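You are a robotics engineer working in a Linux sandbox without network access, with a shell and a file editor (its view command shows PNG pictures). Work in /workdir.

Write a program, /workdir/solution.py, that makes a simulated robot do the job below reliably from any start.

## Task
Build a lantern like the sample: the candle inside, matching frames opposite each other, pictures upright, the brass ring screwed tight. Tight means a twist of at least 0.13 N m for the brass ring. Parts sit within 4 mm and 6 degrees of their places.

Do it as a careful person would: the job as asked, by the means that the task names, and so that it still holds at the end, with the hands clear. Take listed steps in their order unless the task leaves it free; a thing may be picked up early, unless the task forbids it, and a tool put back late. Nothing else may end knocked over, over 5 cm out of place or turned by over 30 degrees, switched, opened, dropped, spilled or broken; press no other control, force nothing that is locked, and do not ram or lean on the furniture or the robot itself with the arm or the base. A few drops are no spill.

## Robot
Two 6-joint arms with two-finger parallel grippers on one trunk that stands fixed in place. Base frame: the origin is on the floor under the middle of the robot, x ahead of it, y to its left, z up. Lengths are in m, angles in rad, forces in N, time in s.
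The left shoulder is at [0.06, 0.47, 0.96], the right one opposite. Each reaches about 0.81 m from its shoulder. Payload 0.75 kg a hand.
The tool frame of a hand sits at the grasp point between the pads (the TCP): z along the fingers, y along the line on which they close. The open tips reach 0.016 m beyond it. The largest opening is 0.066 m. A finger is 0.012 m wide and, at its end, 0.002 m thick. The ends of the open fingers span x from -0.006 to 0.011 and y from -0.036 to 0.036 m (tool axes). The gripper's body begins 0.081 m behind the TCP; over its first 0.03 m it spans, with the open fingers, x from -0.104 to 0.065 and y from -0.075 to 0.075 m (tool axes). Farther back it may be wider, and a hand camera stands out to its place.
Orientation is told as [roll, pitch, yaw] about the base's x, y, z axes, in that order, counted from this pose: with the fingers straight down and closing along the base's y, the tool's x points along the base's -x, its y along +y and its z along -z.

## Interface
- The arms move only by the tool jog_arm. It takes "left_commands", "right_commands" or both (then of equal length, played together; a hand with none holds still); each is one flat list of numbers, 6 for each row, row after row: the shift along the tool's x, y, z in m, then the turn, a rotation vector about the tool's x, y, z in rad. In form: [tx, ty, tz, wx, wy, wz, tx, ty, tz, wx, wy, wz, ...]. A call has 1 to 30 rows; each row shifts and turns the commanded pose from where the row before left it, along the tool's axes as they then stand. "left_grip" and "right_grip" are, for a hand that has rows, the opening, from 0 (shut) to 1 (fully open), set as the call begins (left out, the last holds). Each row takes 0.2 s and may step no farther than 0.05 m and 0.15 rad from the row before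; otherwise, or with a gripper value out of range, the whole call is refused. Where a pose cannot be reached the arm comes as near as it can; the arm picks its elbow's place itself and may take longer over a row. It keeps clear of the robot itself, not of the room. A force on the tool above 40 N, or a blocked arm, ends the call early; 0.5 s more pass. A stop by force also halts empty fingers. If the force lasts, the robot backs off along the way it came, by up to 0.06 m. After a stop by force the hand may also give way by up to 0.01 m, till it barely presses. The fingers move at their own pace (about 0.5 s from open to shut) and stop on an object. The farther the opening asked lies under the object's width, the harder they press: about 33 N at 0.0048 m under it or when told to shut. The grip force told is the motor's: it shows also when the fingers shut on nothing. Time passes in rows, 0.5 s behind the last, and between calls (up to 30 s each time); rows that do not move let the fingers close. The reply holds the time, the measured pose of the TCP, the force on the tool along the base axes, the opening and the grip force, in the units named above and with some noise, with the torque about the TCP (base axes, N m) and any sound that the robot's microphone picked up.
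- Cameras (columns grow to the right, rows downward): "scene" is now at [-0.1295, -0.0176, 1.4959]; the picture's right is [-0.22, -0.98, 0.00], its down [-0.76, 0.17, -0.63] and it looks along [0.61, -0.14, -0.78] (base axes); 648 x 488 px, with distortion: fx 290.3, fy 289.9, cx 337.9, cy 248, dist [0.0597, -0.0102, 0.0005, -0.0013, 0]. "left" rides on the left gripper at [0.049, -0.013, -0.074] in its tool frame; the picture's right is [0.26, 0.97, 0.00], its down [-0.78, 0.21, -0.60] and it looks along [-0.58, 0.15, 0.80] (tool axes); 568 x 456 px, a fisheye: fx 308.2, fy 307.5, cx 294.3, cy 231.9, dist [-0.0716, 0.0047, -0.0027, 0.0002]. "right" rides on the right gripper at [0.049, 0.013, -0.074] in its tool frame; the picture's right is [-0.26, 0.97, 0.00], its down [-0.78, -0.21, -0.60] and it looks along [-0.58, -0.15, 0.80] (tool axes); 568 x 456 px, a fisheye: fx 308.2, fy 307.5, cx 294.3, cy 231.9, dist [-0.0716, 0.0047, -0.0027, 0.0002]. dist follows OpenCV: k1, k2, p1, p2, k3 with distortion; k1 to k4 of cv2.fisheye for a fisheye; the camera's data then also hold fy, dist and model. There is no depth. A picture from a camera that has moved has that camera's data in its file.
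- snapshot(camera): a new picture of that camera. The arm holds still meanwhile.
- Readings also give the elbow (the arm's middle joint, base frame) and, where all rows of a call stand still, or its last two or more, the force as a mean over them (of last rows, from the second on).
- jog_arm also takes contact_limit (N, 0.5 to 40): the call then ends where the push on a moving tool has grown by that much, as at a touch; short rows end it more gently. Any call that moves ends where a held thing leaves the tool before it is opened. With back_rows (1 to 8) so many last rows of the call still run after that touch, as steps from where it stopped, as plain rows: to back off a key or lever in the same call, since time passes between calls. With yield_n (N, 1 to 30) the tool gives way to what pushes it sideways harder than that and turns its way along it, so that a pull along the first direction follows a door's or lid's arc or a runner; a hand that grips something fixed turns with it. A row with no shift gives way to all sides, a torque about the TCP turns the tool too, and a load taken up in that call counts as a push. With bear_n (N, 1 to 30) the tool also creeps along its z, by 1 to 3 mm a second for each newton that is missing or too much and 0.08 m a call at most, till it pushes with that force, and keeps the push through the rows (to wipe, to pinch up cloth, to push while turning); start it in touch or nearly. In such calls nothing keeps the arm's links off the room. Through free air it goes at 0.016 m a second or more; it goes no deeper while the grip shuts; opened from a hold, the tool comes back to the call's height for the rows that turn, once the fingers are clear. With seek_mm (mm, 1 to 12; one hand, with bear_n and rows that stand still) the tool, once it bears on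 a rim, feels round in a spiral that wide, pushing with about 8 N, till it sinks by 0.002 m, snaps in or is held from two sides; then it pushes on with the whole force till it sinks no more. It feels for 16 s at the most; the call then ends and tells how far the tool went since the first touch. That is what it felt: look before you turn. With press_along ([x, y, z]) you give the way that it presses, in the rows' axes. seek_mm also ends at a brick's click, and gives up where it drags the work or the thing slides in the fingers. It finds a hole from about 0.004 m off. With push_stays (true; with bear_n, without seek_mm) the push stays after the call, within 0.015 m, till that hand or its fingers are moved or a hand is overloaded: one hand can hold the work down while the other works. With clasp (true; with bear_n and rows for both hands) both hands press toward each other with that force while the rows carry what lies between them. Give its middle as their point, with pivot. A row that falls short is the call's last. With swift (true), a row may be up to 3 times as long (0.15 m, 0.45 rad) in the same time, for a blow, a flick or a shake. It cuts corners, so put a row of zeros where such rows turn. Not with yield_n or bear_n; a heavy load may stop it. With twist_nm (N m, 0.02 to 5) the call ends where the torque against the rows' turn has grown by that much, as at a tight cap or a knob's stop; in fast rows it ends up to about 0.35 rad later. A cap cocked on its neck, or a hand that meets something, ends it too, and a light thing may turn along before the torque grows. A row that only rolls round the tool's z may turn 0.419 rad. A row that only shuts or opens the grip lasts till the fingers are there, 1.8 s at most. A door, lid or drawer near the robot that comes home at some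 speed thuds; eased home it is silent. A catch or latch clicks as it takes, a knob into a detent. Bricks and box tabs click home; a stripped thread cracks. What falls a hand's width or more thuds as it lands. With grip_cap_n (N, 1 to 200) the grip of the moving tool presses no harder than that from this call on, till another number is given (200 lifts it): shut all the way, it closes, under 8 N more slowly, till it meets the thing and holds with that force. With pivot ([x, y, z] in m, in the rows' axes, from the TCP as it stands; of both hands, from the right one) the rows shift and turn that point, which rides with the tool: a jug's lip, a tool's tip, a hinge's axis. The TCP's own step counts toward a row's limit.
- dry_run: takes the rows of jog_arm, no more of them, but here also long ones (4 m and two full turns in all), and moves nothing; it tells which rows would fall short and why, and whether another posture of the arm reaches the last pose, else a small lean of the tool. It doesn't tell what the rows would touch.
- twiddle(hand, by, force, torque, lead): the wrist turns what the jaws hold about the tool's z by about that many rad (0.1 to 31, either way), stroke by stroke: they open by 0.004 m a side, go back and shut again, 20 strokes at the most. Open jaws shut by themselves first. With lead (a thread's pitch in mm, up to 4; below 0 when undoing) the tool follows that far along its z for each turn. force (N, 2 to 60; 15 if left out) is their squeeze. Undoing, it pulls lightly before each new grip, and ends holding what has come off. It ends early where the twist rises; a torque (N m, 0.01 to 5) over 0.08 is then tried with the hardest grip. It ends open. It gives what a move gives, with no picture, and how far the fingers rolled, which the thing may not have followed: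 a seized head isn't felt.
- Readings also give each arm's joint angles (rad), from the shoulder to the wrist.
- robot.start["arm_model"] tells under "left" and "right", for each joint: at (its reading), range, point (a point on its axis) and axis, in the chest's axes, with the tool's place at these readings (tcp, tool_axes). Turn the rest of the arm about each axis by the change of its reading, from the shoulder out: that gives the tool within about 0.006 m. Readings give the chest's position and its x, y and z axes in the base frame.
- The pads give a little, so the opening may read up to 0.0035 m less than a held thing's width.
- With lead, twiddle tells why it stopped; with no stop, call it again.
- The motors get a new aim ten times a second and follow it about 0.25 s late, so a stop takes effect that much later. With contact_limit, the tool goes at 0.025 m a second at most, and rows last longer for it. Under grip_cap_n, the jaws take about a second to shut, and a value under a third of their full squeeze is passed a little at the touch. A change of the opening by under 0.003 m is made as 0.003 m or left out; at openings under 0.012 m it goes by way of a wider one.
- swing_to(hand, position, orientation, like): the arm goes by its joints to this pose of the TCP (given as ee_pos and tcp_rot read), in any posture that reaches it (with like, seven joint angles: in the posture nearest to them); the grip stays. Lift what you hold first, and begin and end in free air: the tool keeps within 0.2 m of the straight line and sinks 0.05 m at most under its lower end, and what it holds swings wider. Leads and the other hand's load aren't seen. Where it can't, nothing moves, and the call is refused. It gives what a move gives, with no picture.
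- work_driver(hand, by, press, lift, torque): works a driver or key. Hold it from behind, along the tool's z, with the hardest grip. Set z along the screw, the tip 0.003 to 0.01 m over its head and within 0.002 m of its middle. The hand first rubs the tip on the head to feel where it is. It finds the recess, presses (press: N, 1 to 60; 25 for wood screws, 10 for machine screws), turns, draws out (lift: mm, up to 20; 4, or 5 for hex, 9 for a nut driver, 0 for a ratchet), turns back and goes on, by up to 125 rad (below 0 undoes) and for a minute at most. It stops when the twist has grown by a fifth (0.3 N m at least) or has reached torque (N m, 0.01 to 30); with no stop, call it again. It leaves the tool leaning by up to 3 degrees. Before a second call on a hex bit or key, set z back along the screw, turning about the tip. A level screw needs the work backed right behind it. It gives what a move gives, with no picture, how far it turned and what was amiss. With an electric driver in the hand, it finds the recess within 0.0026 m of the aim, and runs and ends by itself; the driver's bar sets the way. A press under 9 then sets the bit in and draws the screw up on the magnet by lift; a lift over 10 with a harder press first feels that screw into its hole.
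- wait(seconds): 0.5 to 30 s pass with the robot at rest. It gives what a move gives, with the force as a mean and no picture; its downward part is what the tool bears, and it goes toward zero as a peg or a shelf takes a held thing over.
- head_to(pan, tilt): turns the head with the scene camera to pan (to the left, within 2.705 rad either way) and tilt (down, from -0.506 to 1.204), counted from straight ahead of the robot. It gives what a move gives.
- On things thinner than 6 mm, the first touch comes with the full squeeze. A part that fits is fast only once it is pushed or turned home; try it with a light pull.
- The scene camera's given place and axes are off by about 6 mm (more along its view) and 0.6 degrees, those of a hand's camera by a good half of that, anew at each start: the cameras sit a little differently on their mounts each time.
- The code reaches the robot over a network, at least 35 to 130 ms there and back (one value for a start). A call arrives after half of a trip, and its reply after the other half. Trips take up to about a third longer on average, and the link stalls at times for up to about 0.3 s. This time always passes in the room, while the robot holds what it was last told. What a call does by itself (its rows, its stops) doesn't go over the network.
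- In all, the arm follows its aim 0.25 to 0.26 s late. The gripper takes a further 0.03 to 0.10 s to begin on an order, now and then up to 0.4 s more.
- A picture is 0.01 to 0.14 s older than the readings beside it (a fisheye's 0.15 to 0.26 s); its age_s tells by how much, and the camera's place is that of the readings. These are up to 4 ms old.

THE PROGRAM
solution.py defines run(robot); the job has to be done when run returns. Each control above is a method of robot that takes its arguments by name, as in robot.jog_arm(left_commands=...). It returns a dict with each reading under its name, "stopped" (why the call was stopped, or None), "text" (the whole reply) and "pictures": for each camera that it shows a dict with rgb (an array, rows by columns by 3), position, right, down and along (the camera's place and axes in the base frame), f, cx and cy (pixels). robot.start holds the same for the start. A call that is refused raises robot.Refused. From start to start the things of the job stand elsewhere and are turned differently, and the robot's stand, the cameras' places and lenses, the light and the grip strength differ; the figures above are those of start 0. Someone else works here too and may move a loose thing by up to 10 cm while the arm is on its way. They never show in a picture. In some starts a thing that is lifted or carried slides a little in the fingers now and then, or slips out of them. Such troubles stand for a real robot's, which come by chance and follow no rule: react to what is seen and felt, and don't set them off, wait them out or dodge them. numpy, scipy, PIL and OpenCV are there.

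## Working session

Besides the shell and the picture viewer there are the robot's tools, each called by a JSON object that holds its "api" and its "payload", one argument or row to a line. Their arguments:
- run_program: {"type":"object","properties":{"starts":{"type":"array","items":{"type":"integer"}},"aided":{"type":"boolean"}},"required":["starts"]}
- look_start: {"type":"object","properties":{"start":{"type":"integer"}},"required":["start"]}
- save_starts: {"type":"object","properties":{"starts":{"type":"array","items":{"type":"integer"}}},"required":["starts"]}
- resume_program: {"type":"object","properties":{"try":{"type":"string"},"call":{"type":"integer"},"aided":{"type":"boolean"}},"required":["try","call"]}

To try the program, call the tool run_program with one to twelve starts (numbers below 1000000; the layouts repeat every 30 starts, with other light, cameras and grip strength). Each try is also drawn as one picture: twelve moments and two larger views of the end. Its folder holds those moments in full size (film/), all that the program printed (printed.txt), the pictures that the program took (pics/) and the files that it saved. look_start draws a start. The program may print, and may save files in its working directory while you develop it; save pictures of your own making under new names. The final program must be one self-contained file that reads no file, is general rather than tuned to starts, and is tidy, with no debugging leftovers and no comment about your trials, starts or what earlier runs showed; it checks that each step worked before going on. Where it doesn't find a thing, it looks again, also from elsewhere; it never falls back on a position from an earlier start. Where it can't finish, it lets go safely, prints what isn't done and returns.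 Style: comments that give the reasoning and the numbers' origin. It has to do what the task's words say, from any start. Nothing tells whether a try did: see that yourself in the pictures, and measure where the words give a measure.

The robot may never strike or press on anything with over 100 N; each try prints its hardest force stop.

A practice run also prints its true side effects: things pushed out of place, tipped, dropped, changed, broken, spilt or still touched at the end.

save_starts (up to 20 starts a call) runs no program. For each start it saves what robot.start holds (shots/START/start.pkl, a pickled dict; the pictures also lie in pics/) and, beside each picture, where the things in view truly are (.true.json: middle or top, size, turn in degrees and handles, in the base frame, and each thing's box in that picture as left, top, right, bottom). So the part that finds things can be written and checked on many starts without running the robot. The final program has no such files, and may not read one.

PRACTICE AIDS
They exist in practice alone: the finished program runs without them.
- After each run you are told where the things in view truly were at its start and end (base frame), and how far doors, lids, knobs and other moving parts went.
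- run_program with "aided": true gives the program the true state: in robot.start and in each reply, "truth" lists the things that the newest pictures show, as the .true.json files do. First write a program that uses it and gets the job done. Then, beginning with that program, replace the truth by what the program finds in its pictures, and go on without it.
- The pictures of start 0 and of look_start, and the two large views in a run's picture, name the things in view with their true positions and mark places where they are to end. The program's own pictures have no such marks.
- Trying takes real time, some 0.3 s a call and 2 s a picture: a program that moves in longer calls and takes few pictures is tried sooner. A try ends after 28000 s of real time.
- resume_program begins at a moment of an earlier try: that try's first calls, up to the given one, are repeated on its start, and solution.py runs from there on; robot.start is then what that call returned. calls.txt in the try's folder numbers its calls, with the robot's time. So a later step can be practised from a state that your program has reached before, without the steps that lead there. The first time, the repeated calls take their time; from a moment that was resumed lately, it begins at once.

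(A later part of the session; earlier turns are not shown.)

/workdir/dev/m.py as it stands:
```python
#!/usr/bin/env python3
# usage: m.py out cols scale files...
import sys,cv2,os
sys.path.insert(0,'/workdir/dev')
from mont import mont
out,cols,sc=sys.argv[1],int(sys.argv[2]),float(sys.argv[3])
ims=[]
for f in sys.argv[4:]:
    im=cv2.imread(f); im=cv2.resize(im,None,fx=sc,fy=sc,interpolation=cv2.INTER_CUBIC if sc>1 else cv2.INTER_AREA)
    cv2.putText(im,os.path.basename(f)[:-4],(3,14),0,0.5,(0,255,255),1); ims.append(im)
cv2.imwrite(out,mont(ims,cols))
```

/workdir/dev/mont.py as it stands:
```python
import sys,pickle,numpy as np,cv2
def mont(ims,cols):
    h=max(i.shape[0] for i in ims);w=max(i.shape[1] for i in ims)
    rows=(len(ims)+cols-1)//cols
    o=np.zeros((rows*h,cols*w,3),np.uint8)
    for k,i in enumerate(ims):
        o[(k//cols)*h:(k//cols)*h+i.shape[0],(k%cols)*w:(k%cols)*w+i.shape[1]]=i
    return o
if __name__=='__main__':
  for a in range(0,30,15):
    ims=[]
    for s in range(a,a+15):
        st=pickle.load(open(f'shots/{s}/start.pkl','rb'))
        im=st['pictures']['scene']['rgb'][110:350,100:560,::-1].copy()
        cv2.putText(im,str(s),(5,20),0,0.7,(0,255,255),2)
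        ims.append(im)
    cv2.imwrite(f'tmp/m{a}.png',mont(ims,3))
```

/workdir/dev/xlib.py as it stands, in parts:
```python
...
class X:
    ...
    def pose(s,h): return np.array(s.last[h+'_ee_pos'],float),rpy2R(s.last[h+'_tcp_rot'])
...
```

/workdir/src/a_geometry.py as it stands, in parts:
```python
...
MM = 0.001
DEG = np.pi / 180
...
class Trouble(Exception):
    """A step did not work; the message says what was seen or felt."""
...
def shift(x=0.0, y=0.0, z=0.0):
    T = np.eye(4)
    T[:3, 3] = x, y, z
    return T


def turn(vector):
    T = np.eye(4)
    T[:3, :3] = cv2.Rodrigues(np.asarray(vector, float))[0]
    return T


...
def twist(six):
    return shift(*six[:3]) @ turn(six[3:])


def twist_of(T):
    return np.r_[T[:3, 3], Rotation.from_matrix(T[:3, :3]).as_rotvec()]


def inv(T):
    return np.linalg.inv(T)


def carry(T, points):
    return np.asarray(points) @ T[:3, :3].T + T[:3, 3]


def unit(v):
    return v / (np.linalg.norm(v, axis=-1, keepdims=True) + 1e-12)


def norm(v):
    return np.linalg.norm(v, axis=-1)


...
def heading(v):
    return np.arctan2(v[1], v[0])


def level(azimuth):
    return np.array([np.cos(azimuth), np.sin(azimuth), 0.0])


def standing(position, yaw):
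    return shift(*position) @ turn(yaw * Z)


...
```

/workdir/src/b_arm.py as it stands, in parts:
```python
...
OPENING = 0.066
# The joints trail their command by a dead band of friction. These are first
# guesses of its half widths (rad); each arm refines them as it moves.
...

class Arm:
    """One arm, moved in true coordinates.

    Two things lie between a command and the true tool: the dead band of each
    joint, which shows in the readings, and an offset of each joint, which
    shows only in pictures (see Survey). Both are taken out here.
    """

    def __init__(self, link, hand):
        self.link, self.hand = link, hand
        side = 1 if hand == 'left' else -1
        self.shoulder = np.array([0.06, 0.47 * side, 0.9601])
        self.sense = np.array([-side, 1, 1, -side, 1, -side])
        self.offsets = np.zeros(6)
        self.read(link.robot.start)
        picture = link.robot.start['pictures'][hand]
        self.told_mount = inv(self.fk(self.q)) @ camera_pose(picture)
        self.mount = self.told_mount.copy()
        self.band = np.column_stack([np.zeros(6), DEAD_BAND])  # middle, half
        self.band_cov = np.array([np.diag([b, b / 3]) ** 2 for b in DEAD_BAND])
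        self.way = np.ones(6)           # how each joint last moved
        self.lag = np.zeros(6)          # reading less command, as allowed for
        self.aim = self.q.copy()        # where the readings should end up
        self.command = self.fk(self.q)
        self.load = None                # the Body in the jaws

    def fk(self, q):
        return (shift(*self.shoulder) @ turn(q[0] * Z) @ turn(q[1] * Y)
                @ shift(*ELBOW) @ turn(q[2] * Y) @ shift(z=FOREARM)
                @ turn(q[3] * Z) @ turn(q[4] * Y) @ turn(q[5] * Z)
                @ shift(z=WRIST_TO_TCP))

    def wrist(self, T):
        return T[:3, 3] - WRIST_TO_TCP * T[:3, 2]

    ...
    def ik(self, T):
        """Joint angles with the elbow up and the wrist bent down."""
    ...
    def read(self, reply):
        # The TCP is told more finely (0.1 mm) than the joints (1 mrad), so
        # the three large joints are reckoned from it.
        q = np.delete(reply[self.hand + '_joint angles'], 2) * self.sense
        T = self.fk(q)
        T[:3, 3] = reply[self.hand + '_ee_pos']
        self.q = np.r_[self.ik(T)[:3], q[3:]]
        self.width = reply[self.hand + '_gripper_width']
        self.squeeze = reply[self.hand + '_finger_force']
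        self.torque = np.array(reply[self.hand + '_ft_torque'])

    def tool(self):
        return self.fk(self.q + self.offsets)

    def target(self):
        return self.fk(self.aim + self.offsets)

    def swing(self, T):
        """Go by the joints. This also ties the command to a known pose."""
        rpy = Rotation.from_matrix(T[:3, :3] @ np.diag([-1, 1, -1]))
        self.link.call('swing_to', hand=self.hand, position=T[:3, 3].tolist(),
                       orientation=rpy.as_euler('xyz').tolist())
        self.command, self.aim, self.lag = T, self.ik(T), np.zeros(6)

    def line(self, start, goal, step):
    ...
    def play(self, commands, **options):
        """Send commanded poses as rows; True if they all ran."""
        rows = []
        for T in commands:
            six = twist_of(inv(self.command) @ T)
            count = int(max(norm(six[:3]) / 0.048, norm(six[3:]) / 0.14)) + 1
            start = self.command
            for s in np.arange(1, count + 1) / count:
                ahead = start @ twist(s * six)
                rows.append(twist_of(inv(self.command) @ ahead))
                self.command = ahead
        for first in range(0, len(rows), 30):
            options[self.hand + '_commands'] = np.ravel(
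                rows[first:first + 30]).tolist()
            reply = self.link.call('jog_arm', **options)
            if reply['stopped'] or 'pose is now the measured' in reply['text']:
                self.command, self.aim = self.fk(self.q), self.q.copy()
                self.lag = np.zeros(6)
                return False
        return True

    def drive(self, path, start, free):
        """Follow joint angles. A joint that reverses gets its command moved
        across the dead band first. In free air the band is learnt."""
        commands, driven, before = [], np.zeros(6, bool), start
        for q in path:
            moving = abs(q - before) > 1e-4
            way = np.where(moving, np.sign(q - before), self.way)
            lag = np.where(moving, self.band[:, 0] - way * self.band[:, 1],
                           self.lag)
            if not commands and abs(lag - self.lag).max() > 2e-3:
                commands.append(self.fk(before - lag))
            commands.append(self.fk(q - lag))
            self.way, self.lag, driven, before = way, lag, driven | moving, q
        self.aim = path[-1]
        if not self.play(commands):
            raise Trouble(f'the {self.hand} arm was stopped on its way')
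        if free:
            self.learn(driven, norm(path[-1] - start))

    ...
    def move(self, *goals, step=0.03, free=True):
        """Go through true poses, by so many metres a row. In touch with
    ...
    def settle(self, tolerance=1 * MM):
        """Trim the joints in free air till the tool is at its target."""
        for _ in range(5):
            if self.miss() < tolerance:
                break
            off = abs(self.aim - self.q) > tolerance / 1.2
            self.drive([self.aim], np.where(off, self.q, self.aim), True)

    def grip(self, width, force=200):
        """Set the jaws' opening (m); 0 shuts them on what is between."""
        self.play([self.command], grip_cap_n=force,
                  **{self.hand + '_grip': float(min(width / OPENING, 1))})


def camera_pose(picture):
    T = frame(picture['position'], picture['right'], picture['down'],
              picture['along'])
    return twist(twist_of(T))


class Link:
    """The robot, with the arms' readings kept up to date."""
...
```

```bash
cd /workdir && cat > tmp/t.py <<'E'
import pickle,numpy as np,sys
st,L=pickle.load(open('runs/006_start0/log.pkl','rb'))
h='right'
J=lambda r:np.round(np.degrees(np.delete(r[h+'_joint angles'],2))*10).astype(int)
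W=[r for n,k,r in L[1:]]; q0=J(W[0]); p0=np.array(W[0]['right_ee_pos'])
for a,b in [(0,19),(19,43),(43,69)]:
    print(a)
    for i in range(6): print(' '.join(f'{(J(r)-q0)[i]:4d}' for r in W[a:b]))
    for i in range(3): print(' '.join(f'{round((r["right_ee_pos"]-p0)[i]*1e4):4d}' for r in W[a:b]))
st,L=pickle.load(open('runs/005_start0/log.pkl','rb'))
W=[r for n,k,r in L if n=='wait'][185:217]
for i in range(3): print(' '.join(f'{round((r["right_ee_pos"]-np.array([.4,-.12,.9]))[i]*1e4):4d}' for r in W))
for i in range(3): print(' '.join(f'{round(np.degrees(r["right_tcp_rot"])[i]*10):4d}' for r in W))
for i in range(3): print(' '.join(f'{r["right_ft_force"][i]:4.1f}' for r in W))
print([np.round(np.array(k['right_commands'])*1e3,3) for n,k,r in L if n=='jog_arm'][190])
print([round(r['time_s'],1) for n,k,r in L][380:400])
E
python3 tmp/t.py
```

```text
0
   0    0    0   -1   -1   -1   -1   -1   -1   -1   -1   -1   -1   -1   -1   -1   -1   -1   -1
   0    1    1    2    2    2    2    2    2    3    3    3    3    3    3    3    4    4    4
   0    1    2    2    2    2    2    2    2    2    2    3    3    3    3    3    3    3    3
   0    0    0    0    0    0    0    0    0    0    0    0    0    0    0    0    0    0    0
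   0   -2   -3   -3   -3   -3   -3   -3   -3   -3   -3   -3   -3   -3   -3   -3   -3   -3   -3
   0   -1   -1   -1   -1   -1   -1   -1   -1   -1   -1   -1   -1   -1   -1   -1   -1   -1   -1
   0    5    4    4    4    4    3    3    3    3    3    4    4    4    4    3    3    4    4
   0    0   -1   -5   -7   -7   -6   -6   -7   -7   -8   -8   -9   -9   -9  -12  -13  -15  -15
   0  -16  -20  -21  -25  -26  -29  -30  -32  -33  -34  -33  -34  -36  -37  -41  -44  -48  -51
19
  -1   -1   -1   -2   -1   -1   -1   -1   -1   -1   -1   -1   -1   -1   -1    1    0   -2   -1   -1   -1    0    0   -1
   5    4    3    3    3    3    4    3    3    2    3    2    3    2    3    2    2    2    2    1    1    1    2    3
 -37    2  -33   -2  -35   -5  -37    2  -35    1  -36    1  -36   -1  -36    1  -34    1  -34    3  -29    1  -37   -6
   0    0    0    0    0    0    0    0    0    0    0    0    0    0    0    0    0    0    0    0    0    0    0    0
  59   -2   57   -1   59    1   59   -3   58   -3   60   -2   59   -1   60   -2   58   -3   57   -4   56   -3   60    2
  -1   -2   -2   -2   -2   -2   -2   -2   -2   -2   -2   -2   -2   -2   -2   -1   -1   -3   -3   -2   -2   -2   -2   -2
 -10    6  -17   18  -16   21  -14    7  -13   13  -14   13  -11   18  -15   -2  -26   19  -13    9  -28    8  -16   18
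 -26  -14  -36   -2  -30    6  -25   -9  -28   -8  -29   -6  -28   -5  -33    1  -28   -7  -34   -8  -43    1  -22    9
 147  -40  141  -12  154   -1  157  -31  154  -23  159  -18  161   -8  160  -18  153  -15  155  -27  145  -15  171    4
43
  -1   -1   -1   -1   -1   -1   -1   -1   -1   -1   -1   -1   -1   -1   -1   -1   -1   -1   -1   -1   -1   -1   -1   -1   -1   -1
   3    4    5    5    5    6    6    6    7    7    9    9   10   10   12   14   15   16   18   20   23   25   27   28   32   35
  -3    0    1    1    3    3    5    7    8    8    8   11   12   13   14   14   15   20   21   24   25   28   30   34   34   36
   0    0    0    0    0    0    0    0    0    0    0    0    0    0    0    0    0    0    0    0    0    0    0    0    0    0
  -2   -4   -6   -6   -8   -9  -12  -14  -15  -16  -17  -20  -22  -24  -25  -25  -31  -37  -40  -45  -49  -52  -57  -63  -66  -71
  -2   -2   -2   -2   -2   -2   -2   -2   -2   -2   -2   -2   -2   -2   -2   -2   -2   -2   -2   -2   -2   -2   -2   -2   -2   -2
  18   16   17   15   13   14   13   11    8   12   11    9   12   13    9    8   16   13   15   14   15   10   15   11   14   15
   6    5    6    4    2    1    2   -1   -3   -1    0   -2   -3   -4   -5   -8   -1   -5   -3   -5   -2   -8   -6   -9   -9   -4
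 -14  -36  -41  -43  -53  -68  -80  -87  -95 -105 -115 -131 -138 -149 -167 -181 -200 -231 -252 -286 -316 -350 -373 -401 -441 -469
 -38  -37  -35  -33  -32  -37  -35  -34  -34  -35  -34  -34  -34  -26  -27  -26  -26  -26  -28  -28  -28  -28  -28  -28  -29  -30  -30  -31  -29  -35  -40  -37
 -16  -22  -19  -18  -16  -20  -19  -18  -19  -18  -17  -16  -17  -21  -21  -20  -18  -17  -19  -18  -16  -15  -15  -14  -15  -16  -16  -17   -9  -15  -21  -28
-112 -107 -103 -100  -99  -97  -95  -94  -97  -98  -97  -97  -99 -100  -98  -97  -96  -95  -94  -94  -93  -93  -93  -93  -95  -96  -97  -98 -101 -109 -120 -117
  -8   -9   -9   -8   -8  -10  -10  -10   -9   -9   -9   -9   -9  -10  -10  -10  -10  -10  -11  -11  -11  -11  -10  -10  -11  -11  -11  -11   -8   -9  -10  -11
   8    9    9    9    9   10   10   10   10   10   10   10   10    8    8    8    8    8    9    9    9    9    9    9   10   10   10   10   10   11   12   11
   1   -1   -1   -2   -2   -4   -4   -4   -4   -5   -5   -5   -5   -3   -3   -3    0    0    0    0    3    3    3    6    6    6    6    6    5    4    4    0
-2.0 -5.3 -3.3 -3.2 -1.7 -3.8 -2.0 -1.4  2.2  0.8 -2.5 -0.5  1.1  0.7 -2.5 -1.4 -2.3 -1.0 -2.8 -1.4 -1.7 -1.8 -1.0  0.2  0.8  0.7  0.7 -0.8  2.4  2.9  4.5 -2.2
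-2.0 -5.5 -2.6 -3.1 -1.6 -3.8 -0.9 -1.0  2.3  0.0 -2.7  0.2  0.0 -0.1 -2.6 -1.6 -2.5 -0.9 -3.8 -2.2 -2.6 -2.1 -2.5  0.7  0.2  0.6  0.8 -1.1  3.0  3.4  4.6 -1.8
 0.0 -0.9 -0.5 -1.7 -0.4 -1.6 -0.8 -0.2  2.1  1.2 -0.5  0.6 -0.3  0.2 -0.8 -0.7  0.4  0.7 -0.8 -0.3 -0.2  0.4  0.2 -0.5  0.3  0.3  0.5  0.7  1.4  1.5  0.4 -1.6Traceback (most recent call last):
  File "/workdir/tmp/t.py", line 15, in <module>
    print([np.round(np.array(k['right_commands'])*1e3,3) for n,k,r in L if n=='jog_arm'][190])
                             ~^^^^^^^^^^^^^^^^^^
KeyError: 'right_commands'
```

```bash
cd /workdir
ls runs/008_start0/pics/*.png | tail -19 > tmp/l.txt; python3 dev/m.py tmp/a.png 4 0.8 $(sed -n '1,5p;7,9p;16,19p' tmp/l.txt)
```

```text
(no output)
```

View /workdir/tmp/a.png

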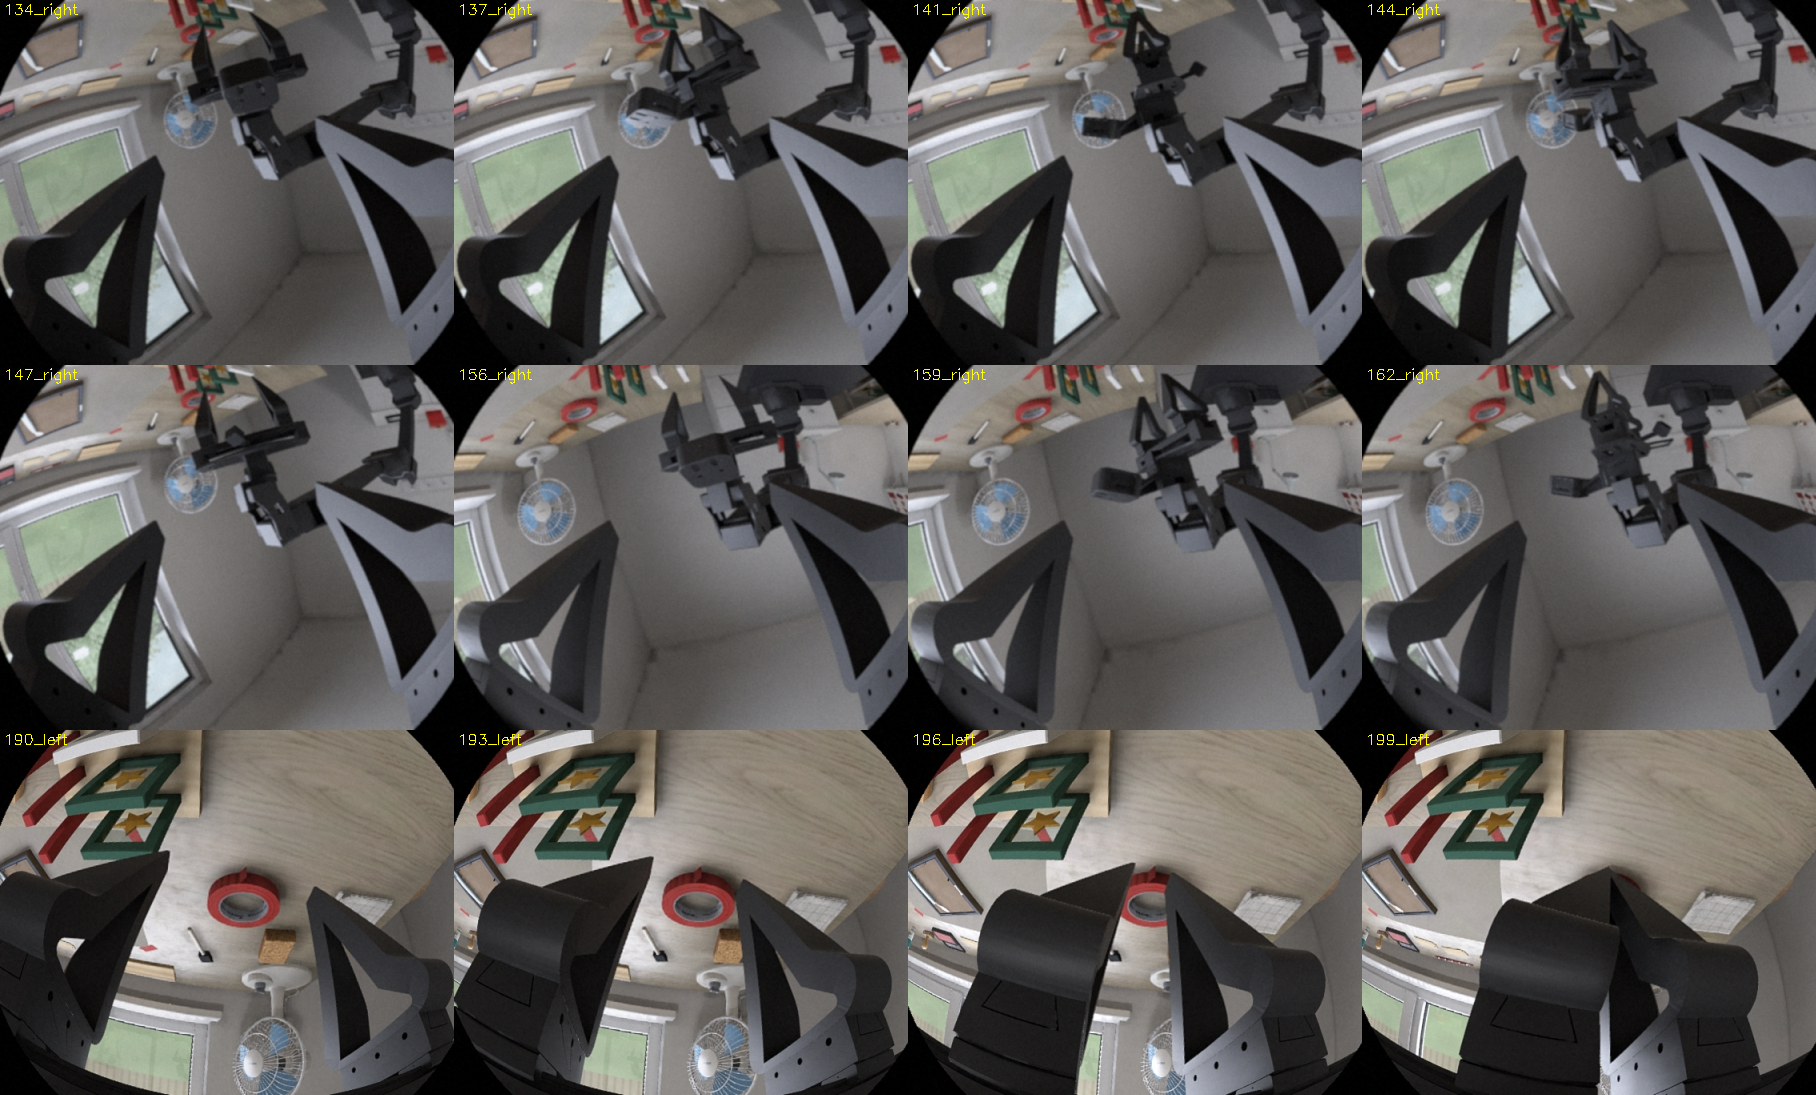

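```bash
cd /workdir/src && python3 - <<'E'
s=open('b_arm.py').read()
a=s.index("# The joints trail their command"); b=s.index("class Arm:")
s=s[:a]+'''# Friction leaves each joint anywhere in a dead band round its command. These
# are its half widths (rad), found by stepping single joints back and forth.
# The shoulder's is by far the widest and varies, so it is measured anew.
DEAD_BAND = np.array([2.3, 18, 5, 2, 2.5, 2.5]) * 1e-3


'''+s[b:]
a=s.index("        self.band = np.column_stack"); b=s.index("    def fk(self, q):")
s=s[:a]+'''        self.band = DEAD_BAND.copy()
        self.load = None                # the Body in the jaws
        self.resume(self.fk(self.q))

    def resume(self, command):
        """Take up from a commanded pose that the robot has set itself."""
        self.command, self.aim = command, self.ik(command)
        self.goal = self.fk(self.aim + self.offsets)
        self.way = np.zeros(6)          # the edge of its band a joint is at

'''+s[b:]
a=s.index("    def wrist(self, T):")
s=s[:a]+'''    def jacobian(self, q, tip=np.eye(4)):
        back = inv(self.fk(q) @ tip)
        return np.column_stack([twist_of(back @ self.fk(q + d) @ tip) / 1e-6
                                for d in np.eye(6) * 1e-6])

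'''+s[a:]
a=s.index("        # The TCP is told more finely"); b=s.index("        self.width = reply")
s=s[:a]+'''        # Angles are told to 0.1 degree but the TCP's place to 0.1 mm, so the
        # joints are mended to agree with that place.
        q = np.delete(reply[self.hand + '_joint angles'], 2) * self.sense
        T = self.fk(q)
        J = self.jacobian(q)[:3]
        off = T[:3, :3].T @ (reply[self.hand + '_ee_pos'] - T[:3, 3])
        self.q = q + J.T @ np.linalg.solve(J @ J.T + 0.005 * np.eye(3), off)
'''+s[b:]
s=s.replace('''    def target(self):
        return self.fk(self.aim + self.offsets)

''','')
s=s.replace("        self.command, self.aim, self.lag = T, self.ik(T), np.zeros(6)\n","        self.resume(T)\n")
s=s.replace('''                self.command, self.aim = self.fk(self.q), self.q.copy()
                self.lag = np.zeros(6)
''','''                self.resume(self.fk(self.q))
''')
a=s.index("    def drive(self, path"); b=s.index("    def grip(self")
s=s[:a]+'''    def drive(self, steps, rest):
        """Turn the joints step by step, then rest for some rows. The command
        of a joint that reverses first jumps across its dead band."""
        commands = []
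        for step in steps:
            way = np.where(abs(step) > 1e-4, np.sign(step), self.way)
            self.aim = self.aim + (way - self.way) * self.band
            if not commands and (way != self.way).any():
                commands.append(self.fk(self.aim))
            self.way, self.aim = way, self.aim + step
            commands.append(self.fk(self.aim))
        if not self.play(commands + commands[-1:] * rest):
            raise Trouble(f'the {self.hand} arm was stopped on its way')

    def move(self, *goals, step=0.03, rest=0):
        """Go through true poses, by so many metres a row. The way counts from
        the last goal: a goal beyond a contact is thus a gentle push, of about
        0.4 N a millimetre."""
        poses = [self.goal]
        for goal in goals:
            leg = self.line(poses[-1], goal, step)
            if leg is None:
                raise Trouble(f'a pose is out of reach of the {self.hand} arm')
            poses += leg
        self.goal = poses[-1]
        self.drive(np.diff([self.ik(T) for T in poses], axis=0), rest)

    def settle(self, tolerance=1 * MM, tip=np.eye(4)):
        """Trim the joints, in free air, till a point that rides with the tool
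        is at its goal. Each row scatters the tool by about 0.5 mm and 0.2
        degree, so turns count lightly and slight joint errors are left."""
        weight = np.array([1, 1, 1, 0.1, 0.1, 0.1])
        for _ in range(4):
            off = weight * twist_of(inv(self.tool() @ tip) @ self.goal @ tip)
            if norm(off) < tolerance:
                break
            J = weight[:, None] * self.jacobian(self.q, tip)
            for _ in range(2):
                step = np.linalg.solve(J.T @ J + 6e-4 * np.eye(6), J.T @ off)
                J = J * (abs(step) * norm(J.T) > tolerance / 3)
            step = np.clip(step * (norm(J.T) > 0), -0.025, 0.025)
            self.drive([step], rest=2)

    def measure_band(self):
        """Go up and down again, and compare how the shoulder trails."""
        trail = []
        for rise in (0.03, -0.03):
            self.move(shift(z=rise) @ self.goal, step=0.01, rest=2)
            trail.append(self.q[1] - self.aim[1])
        self.band[1] = np.clip((trail[0] - trail[1]) / 2, 0.005, 0.035)

'''+s[b:]
open('b_arm.py','w').write(s)
E
cat > c_shapes.py <<'E'

# ------------------------------------------------------------------ shapes

def box(length, width, low, high, x=0.0, y=0.0):
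    return [(x + i * length / 2, y + j * width / 2, z)
            for i in (-1, 1) for j in (-1, 1) for z in (low, high)]


class Shape:
    """A rigid model: convex solids, which hide and block, and points along
    its edges, which are sought in pictures. Each point has the way its edge
    runs, the normals of the two faces that meet there, and a colour. A point
    with a radius lies on the centre line of a round part instead."""

    def __init__(self):
        self.solids, self.corners, self.colours = [], [], []
        self.points = np.zeros((0, 13))

    def point(self, at, along, first, second, colour, radius=0.0):
        self.points = np.vstack([self.points,
                                 np.r_[at, along, first, second, radius]])
        self.colours.append(colour)

    def edge(self, a, b, first, second, colour, radius=0.0, pitch=4 * MM):
        a, b = np.array(a), np.array(b)
        inset = 2.5 * MM / norm(b - a)          # blur rounds the corners off
        for s in np.linspace(inset, 1 - inset, int(norm(b - a) / pitch) + 1):
            self.point(a + s * (b - a), unit(b - a), first, second, colour,
                       radius)

    def solid(self, corners, colour=None):
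        hull = ConvexHull(corners)
        self.corners.append(np.array(corners))
        self.solids.append(np.unique(hull.equations.round(6), axis=0))
        normals = hull.equations[:, :3]
        for i, others in enumerate(hull.neighbors if colour else []):
            for k, j in enumerate(others):
                if i < j and normals[i] @ normals[j] < 0.99:
                    a, b = hull.points[np.delete(hull.simplices[i], k)]
                    if norm(b - a) > 7 * MM:
                        self.edge(a, b, normals[i], normals[j], colour)
        return self

    def hole(self, T, length, width, colour):
        """The rim of an oblong hole in the face that is T's x-y plane."""
        corners = carry(T, [(i * length / 2, j * width / 2, 0) for i, j in
                            ((-1, -1), (1, -1), (1, 1), (-1, 1))])
        for a, b in zip(corners, np.roll(corners, -1, axis=0)):
            self.edge(a, b, T[:3, 2], np.cross(T[:3, 2], unit(b - a)), colour)

    def rim(self, radius, z, face, outward, colour):
        for angle in np.arange(32) * np.pi / 16:
            out = level(angle)
            self.point(radius * out + z * Z, np.cross(Z, out), face * Z,
                       outward * out, colour)

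    def cylinder(self, radius, low, high, colour):
        self.solid([radius * level(angle) + z * Z for z in (low, high)
                    for angle in np.arange(12) * np.pi / 6])
        self.rim(radius, low, -1, 1, colour)
        self.rim(radius, high, 1, 1, colour)
        for side in (-1, 1):
            self.edge(low * Z, high * Z, Z, Z, colour, side * radius, 2 * MM)
        return self

    def add(self, other, T):
        self.corners += [carry(T, c) for c in other.corners]
        self.solids += [planes @ inv(T) for planes in other.solids]
        points = other.points.copy()
        for k in range(0, 12, 3):
            points[:, k:k + 3] = points[:, k:k + 3] @ T[:3, :3].T
        points[:, :3] += T[:3, 3]
        self.points = np.vstack([self.points, points])
        self.colours += other.colours
        return self


class Body:
    """A shape at a pose. Its doubt is the spread of the twist, in its own
    axes, by which that pose may be wrong."""

    def __init__(self, name, shape, T, doubt=None):
        self.name, self.shape, self.T = name, shape, T
        self.doubt = doubt
        self.support = 0.0      # the share of its edges that a fit has found
        self.seen = 0           # the edge points that were in view


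# The parts' measures (m), taken from close pictures. Each has its origin in
# the middle of its underside.
TABLE = 0.75
BASE_SIDE, BASE_HIGH = 0.136, 0.026
HOLES_AT, HOLE_DEEP = 0.050, 0.018      # sockets and slots, from the middle
POST_SIDE, POST_LONG = 0.016, 0.116
FRAME_WIDE, FRAME_THICK, FRAME_LONG = 0.076, 0.012, 0.114
CANDLE_RADIUS, CANDLE_LONG = 0.019, 0.060
QUARTERS = [turn(k * np.pi / 2 * Z) for k in range(4)]


def base_shape():
    shape = Shape().solid(box(BASE_SIDE, BASE_SIDE, 0, BASE_HIGH), 'wood')
    for quarter in QUARTERS:
        shape.hole(quarter @ shift(HOLES_AT, HOLES_AT, BASE_HIGH),
                   0.0167, 0.0167, 'wood')
        shape.hole(quarter @ shift(0, HOLES_AT, BASE_HIGH),
                   0.0767, 0.0127, 'wood')
    shape.rim(0.0196, BASE_HIGH, 1, -1, 'wood')
    return shape


def frame_shape(colour):
    shape = Shape().solid(box(FRAME_WIDE, FRAME_THICK, 0, FRAME_LONG), colour)
    return shape


BASE = base_shape()
POST = Shape().solid(box(POST_SIDE, POST_SIDE, 0, POST_LONG), 'red')
FRAMES = {colour: frame_shape(colour) for colour in ('white', 'green')}
CANDLE = Shape().cylinder(CANDLE_RADIUS, 0, CANDLE_LONG, 'cream')


def hand_shape(width):
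    """The gripper in its tool frame, with the jaws so far apart."""
    shape = Shape()
    for side in (-1, 1):
        shape.solid([(x * MM, side * (width / 2 + y * MM), z * MM) for x, y, z in
                     [(-6, 0, 16), (8, 0, 16), (-6, 3, 16), (8, 3, 16),
                      (-22, 0, -45), (22, 0, -45), (-22, 26, -45), (22, 26, -45),
                      (-22, 0, -81), (22, 0, -81), (-22, 26, -81), (22, 26, -81)]])
    return shape

E
cat > d_vision.py <<'E'

# ------------------------------------------------------------------ seeing

def soft(x):
    return 0.5 + 0.5 * np.tanh(x)


class View:
    """A hand camera's picture, with the pose that it was taken from."""

    def __init__(self, picture, T, doubt):
        self.T, self.doubt = T, doubt
        self.focal = np.array([picture['f'], picture['fy']], np.float32)
        self.centre = np.array([picture['cx'], picture['cy']], np.float32)
        self.lens = [float(k) for k in picture['dist']]
        self.rgb = cv2.GaussianBlur(picture['rgb'].astype(np.float32) + 6,
                                    (0, 0), 0.6)
        rows, columns = np.indices(self.rgb.shape[:2])
        # The fisheye's picture ends in a circle of some 290 px.
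        self.free = (np.hypot(columns - self.centre[0], rows - self.centre[1])
                     < 280).astype(np.uint8)
        self.free[:4] = self.free[-4:] = self.free[:, :4] = self.free[:, -4:] = 0
        self.likes, self.maps = {}, {}

    def project(self, P):
        """Pixels of points in the camera's axes (OpenCV's fisheye model)."""
        r = np.hypot(P[..., 0], P[..., 1]) + 1e-9
        angle = np.minimum(np.arctan2(r, P[..., 2]), 1.5)
        a2, k = angle * angle, self.lens
        bent = angle * (1 + a2 * (k[0] + a2 * (k[1] + a2 * (k[2] + a2 * k[3]))))
        return P[..., :2] * (bent / r)[..., None] * self.focal + self.centre

    def index(self, pixels):
        high, wide = self.free.shape
        return ((pixels[..., 1] + 0.5).astype(np.int32).clip(0, high - 1),
                (pixels[..., 0] + 0.5).astype(np.int32).clip(0, wide - 1))

    def blank(self, shape, T):
        """Leave out the part of the picture that a shape covers."""
        for corners in shape.corners:
            P = carry(inv(self.T) @ T, corners)
            P = np.vstack([(P[:, None] * s + P * (1 - s)).reshape(-1, 3)
                           for s in (0.15, 0.3, 0.5)])
            P = P[P[:, 2] > 0.3 * norm(P)]
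            if len(P):
                outline = cv2.convexHull(self.project(P).astype(np.int32))
                cv2.fillConvexPoly(self.free, outline, 0)
                cv2.polylines(self.free, [outline], True, 0, 9)

    def like(self, colour):
        """How much each pixel looks like a colour, from 0 to 1. Ratios of the
        channels are used, since light and exposure vary; the limits lie
        midway between the parts' colours and those of their surroundings."""
        if colour not in self.likes:
            r, g, b = cv2.split(cv2.log(self.rgb))
            rg, gb = r - g, g - b
            if colour == 'red':
                like = soft((rg - 0.62) / 0.2)
            elif colour == 'green':
                like = soft((-rg - 0.2) / 0.15)
            elif colour == 'brass':
                like = soft((gb - 0.85) / 0.25) * soft((0.6 - rg) / 0.15)
            elif colour == 'white':
                like = soft((0.3 - abs(rg + gb)) / 0.12) * soft((g - 4) / 0.3)
            elif colour == 'cream':
                like = soft((0.4 - abs(rg)) / 0.1) * soft((g - 3.7) / 0.3)
            else:       # the base's wood, which is brighter than its holes
                like = (soft((rg + gb - 0.35) / 0.15) * soft((0.7 - rg) / 0.15)
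                        * soft((r - cv2.blur(r, (13, 13))) / 0.06 + 0.5))
            self.likes[colour] = like.astype(np.float32)
        return self.likes[colour]

    def edge_maps(self, colour):
        """For 12 outward directions, how near each pixel is to such an edge
        of that colour. They serve the coarse search."""
        if colour not in self.maps:
            like, size = self.like(colour), self.free.shape[::-1]
            smooth = cv2.GaussianBlur(self.rgb, (0, 0), 0.8)
            bright = smooth.mean(axis=2) + 20
            dx = cv2.Sobel(smooth, cv2.CV_32F, 1, 0) / 4
            dy = cv2.Sobel(smooth, cv2.CV_32F, 0, 1) / 4
            maps = []
            for angle in np.arange(12) * np.pi / 6:
                c, s = float(np.cos(angle)), float(np.sin(angle))
                across = cv2.transform(abs(dx * c + dy * s)
                                       - 0.6 * abs(dy * c - dx * s),
                                       np.ones((1, 3)) / 2)
                inner, outer = [cv2.warpAffine(
                    like, np.array([[1, 0, k * c], [0, 1, k * s]]), size)
                    for k in (2, -2)]
                weight = edge_weight(across.clip(0) / bright, inner, outer)
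                weight = cv2.dilate(weight * self.free, np.ones((3, 3)))
                maps.append(cv2.GaussianBlur(weight, (0, 0), 1.5))
            self.maps[colour] = np.array(maps)
        return self.maps[colour]

    def outline(self, shape, T, others=(), every=1):
        """The edge points of a shape that should show from here: their places
        in its own axes, pixels, outward normals in the picture and colours."""
        points = shape.points[::every]
        P, along, first, second = (points[:, k:k + 3] for k in (0, 3, 6, 9))
        radius = points[:, 12:]
        eye = carry(inv(T), self.T[:3, 3])
        sight = unit(eye - P)
        facing = np.column_stack([(first * sight).sum(1),
                                  (second * sight).sum(1)])
        # Outward is away from the face that is turned most to the camera,
        # and always away from a top face.
        own = (facing[:, 0] > facing[:, 1]) | ((first[:, 2] > 0.99)
                                               & (facing[:, 0] > 0.1))
        out = np.where(own[:, None], second, first)
        out -= (out * first).sum(1)[:, None] * first * own[:, None]
        out -= (out * second).sum(1)[:, None] * second * ~own[:, None]
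        side = unit(np.cross(along, sight))
        slope = radius / norm(eye - P)[:, None]
        P = P + radius * (side * np.sqrt(1 - slope ** 2) + sight * slope)
        out = np.where(radius != 0, side * np.sign(radius), out)
        shown = np.where(radius[:, 0] != 0, abs((along * sight).sum(1)) < 0.96,
                         facing.max(1) > 0.1)
        shown &= ~hidden(shape, eye, P)
        for other in others:
            to_other = inv(other.T) @ T
            shown &= ~hidden(other.shape, carry(to_other, eye),
                             carry(to_other, P))
        to_camera = inv(self.T) @ T
        pixels, ahead, beside = (self.project(carry(to_camera, P + 1e-4 * d))
                                 for d in (0, along, out))
        normals = unit(ahead - pixels)[:, ::-1] * [-1, 1]
        normals *= np.sign(((beside - pixels) * normals).sum(1))[:, None]
        colours = np.array(shape.colours[::every])
        return P[shown], pixels[shown], normals[shown], colours[shown]

    def edges_across(self, pixels, normals, colours, reach):
        """Where edges cross each normal within reach (px), and their worth."""
        steps = np.arange(-reach - 2, reach + 2.1, 0.5)
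        line = pixels[:, None] + normals[:, None] * steps[:, None]
        sideways = normals[:, None, ::-1] * [-1.3, 1.3]

        def sample(picture):
            return sum(cv2.remap(picture, (line + k * sideways).astype(np.float32),
                                 None, cv2.INTER_CUBIC) for k in (-1, 0, 1)) / 3

        rgb, like = sample(self.rgb), np.zeros(line.shape[:2])
        for colour in set(colours):
            like[colours == colour] = sample(self.like(colour))[colours == colour]
        rise = norm(rgb[:, 4:] - rgb[:, :-4])
        before, peak, after = rise[:, 1:-3], rise[:, 2:-2], rise[:, 3:-1]
        at = steps[4:-4] + 0.25 * (before - after) / np.minimum(
            before - 2 * peak + after, -1e-6)
        worth = edge_weight(peak / (rgb[:, 4:-4].mean(axis=2) + 20),
                            like[:, :-8], like[:, 8:])
        worth *= ((peak >= before) & (peak > after)
                  & self.free[self.index(line[:, 4:-4])].astype(bool))
        return at.clip(-reach - 1, reach + 1), worth.clip(0)


def edge_weight(contrast, inner, outer):
    """An edge counts if it stands out of the grain and has the part's colour
    inside, and the more if it has another colour outside."""
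    square = contrast * contrast
    return square / (square + 0.012) * inner * (1 - 0.6 * outer)


def hidden(shape, eye, points):
    """Which points lie behind one of a shape's solids, seen from the eye."""
    result = np.zeros(len(points), bool)
    for planes in shape.solids:
        start = planes[:, :3] @ eye + planes[:, 3] + 0.3 * MM
        rate = (points - eye) @ planes[:, :3].T + 1e-12
        s = -start / rate
        result |= (np.where(rate < 0, s, 0).max(1).clip(0)
                   < np.where(rate > 0, s, 1).min(1).clip(None, 1))
    return result


def sliding(P, gradients):
    """How pixels move along their normals with a twist of the points."""
    return np.hstack([gradients, np.cross(P, gradients)])


def fit(views, bodies, others=(), reach=6):
    """Move bodies and cameras, within their doubts, till the bodies' edges lie
    on the pictures' edges. Each point is drawn to all edges near it, by their
    worth, and "near" shrinks round by round, so that a wrong edge next to the
    right one does no harm. Returns the covariance of the twists."""
    movers = list(bodies) + list(views)
    starts = [mover.T for mover in movers]
    prior = 1 / np.concatenate([mover.doubt for mover in movers]) ** 2
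    for reach in (reach, max(reach / 2, 3), 2, 2):
        blocks = []
        for v, view in enumerate(views, len(bodies)):
            for b, body in enumerate(bodies):
                rest = [o for o in (*bodies, *others) if o is not body]
                found = view.outline(body.shape, body.T, rest)
                free = view.free[view.index(found[1])] > 0
                if not free.any():
                    continue
                P, pixels, normals, colours = (a[free] for a in found)
                to_camera = inv(view.T) @ body.T
                C = carry(to_camera, P)
                G = np.column_stack([((view.project(C + d) - pixels) * normals)
                                     .sum(1) / 1e-6 for d in np.eye(3) * 1e-6])
                J = np.zeros((len(P), len(prior)))
                J[:, 6 * b:6 * b + 6] = sliding(P, G @ to_camera[:3, :3])
                J[:, 6 * v:6 * v + 6] = -sliding(C, G)
                blocks.append((J, np.full(len(P), b), *view.edges_across(
                    pixels, normals, colours, reach)))
        if not blocks:
            raise Trouble(f'the {bodies[0].name} is not in view')
        J, owner, at, worth = (np.concatenate(a) for a in zip(*blocks))
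        done = np.concatenate([twist_of(inv(start) @ mover.T)
                               for start, mover in zip(starts, movers)])
        x = np.zeros(len(prior))
        for near in np.geomspace(reach / 2, max(reach / 5, 0.6), 8):
            pull = worth * np.exp(-0.5 * ((at - (J @ x)[:, None]) / near) ** 2)
            total = pull.sum(1) + 1e-9
            weight = total / (total + 0.15) / max(near, 1)
            H = J.T @ (J * weight[:, None]) + np.diag(prior)
            x = np.linalg.solve(
                H, J.T @ (weight * (pull * at).sum(1) / total) - prior * done)
        for mover, six in zip(movers, x.reshape(-1, 6)):
            mover.T = mover.T @ twist(six)
    for b, body in enumerate(bodies):
        body.seen = int((owner == b).sum())
        body.support = (total[owner == b] / 0.2).clip(0, 1).sum() / max(body.seen, 1)
    return np.linalg.inv(H)


def scan(views, shape, rest, span, yaws, others=(), count=4):
    """The likeliest poses of a shape that is shifted on the table by up to
    span from the pose `rest` and turned by one of the yaws."""
    step = 0.01 * norm(rest[:3, 3] - views[0].T[:3, 3])     # about 3 px
    tile = min(span, 0.04)
    ticks = np.arange(-tile, tile + step / 2, step)
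    grid = np.array([(x, y, 0) for x in ticks for y in ticks])
    tiles = int(np.ceil(span / tile - 0.01))
    middles = (2 * np.arange(tiles) - tiles + 1) * tile
    every = len(shape.points) // 250 + 1
    found = []
    for middle in [(x, y) for x in middles for y in middles]:
        for yaw in yaws:
            T = standing(rest[:3, 3] + np.r_[middle, 0], yaw) @ shift(
                *-rest[:3, 3]) @ rest
            score, shown = np.zeros(len(grid)), np.zeros(len(grid))
            for view in views:
                P, _, normals, colours = view.outline(shape, T, others, every)
                index = view.index(view.project(
                    carry(inv(view.T) @ T, P).astype(np.float32)[:, None]
                    + (grid @ view.T[:3, :3]).astype(np.float32)))
                way = np.round(heading(normals.T) * 6 / np.pi).astype(int) % 12
                for colour in set(colours):
                    mine = colours == colour
                    score += view.edge_maps(colour)[
                        way[mine, None], index[0][mine], index[1][mine]].sum(0)
                shown += 0.7 * view.free[index].sum(0) + 0.3 * len(P)
            score /= shown + 10
            found.append((score.max(), shift(*grid[score.argmax()]) @ T))
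    best = []
    for _, T in sorted(found, key=lambda f: -f[0]):
        if len(best) < count and all(
                norm(twist_of(inv(B) @ T) * [1, 1, 1, 0.03, 0.03, 0.03]) > 0.012
                for B in best):
            best.append(T)
    return best


def find(views, body, span, yaws, others=(), reach=6):
    """Scan for a body round its pose, fit the likeliest poses and keep the
    best. Returns the fit's covariance."""
    cameras = [view.T for view in views]
    trials = []
    for T in scan(views, body.shape, body.T, span, yaws, others):
        body.T = T
        try:
            cov = fit(views, [body], others, reach)
            trials.append((body.support * body.seen / (body.seen + 30),
                           body.T, body.support, body.seen, cov,
                           [view.T for view in views]))
        except Trouble:
            pass
        for view, T in zip(views, cameras):
            view.T = T
    if not trials:
        raise Trouble(f'the {body.name} is not in view')
    _, body.T, body.support, body.seen, cov, cameras = max(
        trials, key=lambda trial: trial[0])
    for view, T in zip(views, cameras):
        view.T = T
    return cov

E
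cat > ../dev/off.py <<'E'
# offline helpers: loads the production code
import glob, pickle, sys, time, json
sys.path.insert(0,'/workdir/dev')
for f in sorted(glob.glob('/workdir/src/[a-z]_*.py')): exec(compile(open(f).read(), f, 'exec'))
from mont import mont
np.set_printoptions(precision=2, suppress=True, linewidth=170)
class Fake:
    def __init__(s, st): s.start=st
def load(run):
    st,L=pickle.load(open(f'/workdir/runs/{run}/log.pkl','rb')); return Link(Fake(st)),L
def draw(view, bodies, others=(), scale=2, crop=None, gamma=1):
    im=(255*((view.rgb-6).clip(0,255)/255)**gamma).astype(np.uint8)[...,::-1].copy()
    e=cv2.morphologyEx(view.free,cv2.MORPH_GRADIENT,np.ones((2,2)))>0; im[e]=(255,0,255)
    im=cv2.resize(im,None,fx=scale,fy=scale,interpolation=cv2.INTER_CUBIC); U=[]
    for b in bodies:
        P,u,n,c=view.outline(b.shape,b.T,[o for o in (*bodies,*others) if o is not b]); U.append(u)
        for p in u: cv2.circle(im,tuple(int(v) for v in ((p+.5)*scale-.5)*16),max(10,5*scale),(255,255,0),-1,cv2.LINE_AA,4)
    if crop:
        U=np.vstack(U); c=((U.min(0)+U.max(0))/2*scale).astype(int); h=crop//2
        im=cv2.copyMakeBorder(im,crop,crop,crop,crop,0); c=c.clip(0,568*scale)+crop; im=im[c[1]-h:c[1]+h,c[0]-h:c[0]+h]
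    return im
def truth_of(s):
    th={}
    for c in ['scene','left','right']:
        for t in json.load(open(f'/workdir/shots/{s%30}/pics/000_{c}.true.json'))['things']: th[(t['name'],tuple(t.get('centre',())))]=t
    return list(th.values())
def one(s,name): return [t for t in truth_of(s) if t['name']==name][0]
E
cat > ../tmp/t.py <<'E'
exec(open('/workdir/dev/off.py').read())
ims=[]
for s in (0,2,3,8):
    link,L=load(f'008_start{s}'); t=one(s,'lantern base'); out=[]
    for h in ('right','left'):
        pics=[r['pictures'][h] for n,k,r,_ in L if n=='snapshot' and k['camera']==h][:8]
        arm=link.arms[h=='right']
        for i,p in enumerate(pics):
            v=View(p,camera_pose(p),np.array([.02]*3+[.08]*3)); v.blank(hand_shape(.066),v.T@inv(arm.mount))
            t0=time.time()
            if i==0:
                b=Body('base',BASE,standing([.43,-.04,TABLE],0),np.array([1e-5]*6)); cov=find([v],b,.24,np.arange(0,90,9)*DEG)
            else:
                b=Body('base',BASE,standing([*t['centre'][:2],TABLE],t['yaw']*DEG),np.array([1e-5]*6)); cov=find([v],b,.04,np.array([-5,0,5])*DEG)
            print(s,h,i,f'{time.time()-t0:.1f}s',(b.T[:2,3]-t['centre'][:2])*1e3,f'sup {b.support:.2f} n {b.seen}',twist_of(inv(camera_pose(p))@v.T)*1e3) if i<3 else None
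            if i in(0,2): ims.append(draw(v,[b],scale=1))
cv2.imwrite('/workdir/tmp/a.png',mont(ims[:12],4))
E
python3 ../tmp/t.py
```

```text
0 right 0 1.5s [-13.4  -17.47] sup 0.85 n 153 [ -7.31   0.7   -3.9  -12.45  18.67 -36.55]
0 right 1 0.1s [ -1.43 -15.45] sup 0.91 n 493 [-19.98  -4.46  -2.98 -18.16  67.54  14.54]
0 right 2 0.1s [  1.03 -12.65] sup 0.98 n 439 [-12.43  -6.     0.5  -22.9   62.81  -8.  ]
0 left 0 1.5s [-12.64 251.57] sup 0.21 n 346 [ 15.41  -4.58  21.52   6.51 -40.66 -21.28]
0 left 1 0.1s [ -2.54 -10.03] sup 0.91 n 493 [-10.31   1.52  -0.06   1.98   8.3   51.13]
0 left 2 0.1s [-2.31 -9.16] sup 0.91 n 493 [-9.51  1.46 -0.44  2.2   7.79 51.98]
2 right 0 1.4s [-22.14  23.17] sup 0.76 n 226 [ 34.75  -6.86  -5.78   4.61 -85.07   5.99]
2 right 1 0.1s [-15.23   9.53] sup 0.90 n 486 [ 18.52  -1.28   2.56  -2.62 -54.73  -8.65]
2 right 2 0.1s [-12.48   6.78] sup 0.99 n 411 [ 17.05  -1.03   2.93  -2.89 -68.32  -4.14]
2 left 0 1.0s [-11.23 -15.04] sup 0.77 n 95 [  -1.33  -21.26   -6.36  100.79   17.94 -144.07]
2 left 1 0.1s [  4.1  -14.27] sup 0.89 n 505 [ 11.16  12.61   9.79  43.07 -46.31  19.96]
2 left 2 0.1s [  3.23 -13.4 ] sup 0.91 n 493 [  9.71  11.71   8.46  42.67 -45.28  19.68]
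3 right 0 1.4s [ 7.84 -0.81] sup 0.88 n 383 [  8.87  -4.55  -2.29   4.49 -49.72  58.37]
3 right 1 0.1s [2.4 2.4] sup 0.91 n 491 [  2.06  -0.31   2.44   2.77   5.55 -10.77]
3 right 2 0.1s [4.07 1.32] sup 0.99 n 424 [  2.25  -0.15   1.71  -0.8   -0.15 -13.11]
3 left 0 1.2s [-35.6   35.23] sup 0.46 n 265 [ 31.36   4.29  -1.27  24.35 -34.92 -24.94]
3 left 1 0.1s [ 4.75 12.21] sup 0.89 n 508 [ 21.19   3.2   -2.1    8.89 -46.4  -41.84]
3 left 2 0.1s [2.28 9.33] sup 0.89 n 530 [ 17.53   4.15  -1.58  10.23 -41.92 -49.44]
8 right 0 1.4s [25.14  3.03] sup 0.85 n 179 [ -5.97  19.45  15.54   5.67  10.84 -65.72]
8 right 1 0.1s [4.36 8.05] sup 0.92 n 493 [  9.69   0.61   6.37   8.56 -34.17   1.96]
8 right 2 0.1s [4.7  8.14] sup 0.94 n 484 [  9.62   0.7    6.62   9.18 -35.65   0.33]
8 left 0 1.3s [-130.86  162.14] sup 0.20 n 325 [ -2.03  29.94  24.9  107.15   2.05 -31.69]
8 left 1 0.1s [-10.15   1.04] sup 0.94 n 492 [-11.85  -7.72   0.27 -22.25  37.91  -6.39]
8 left 2 0.1s [-9.14  1.15] sup 0.96 n 489 [-10.55  -7.06   1.12 -21.56  35.67  -6.55]
```

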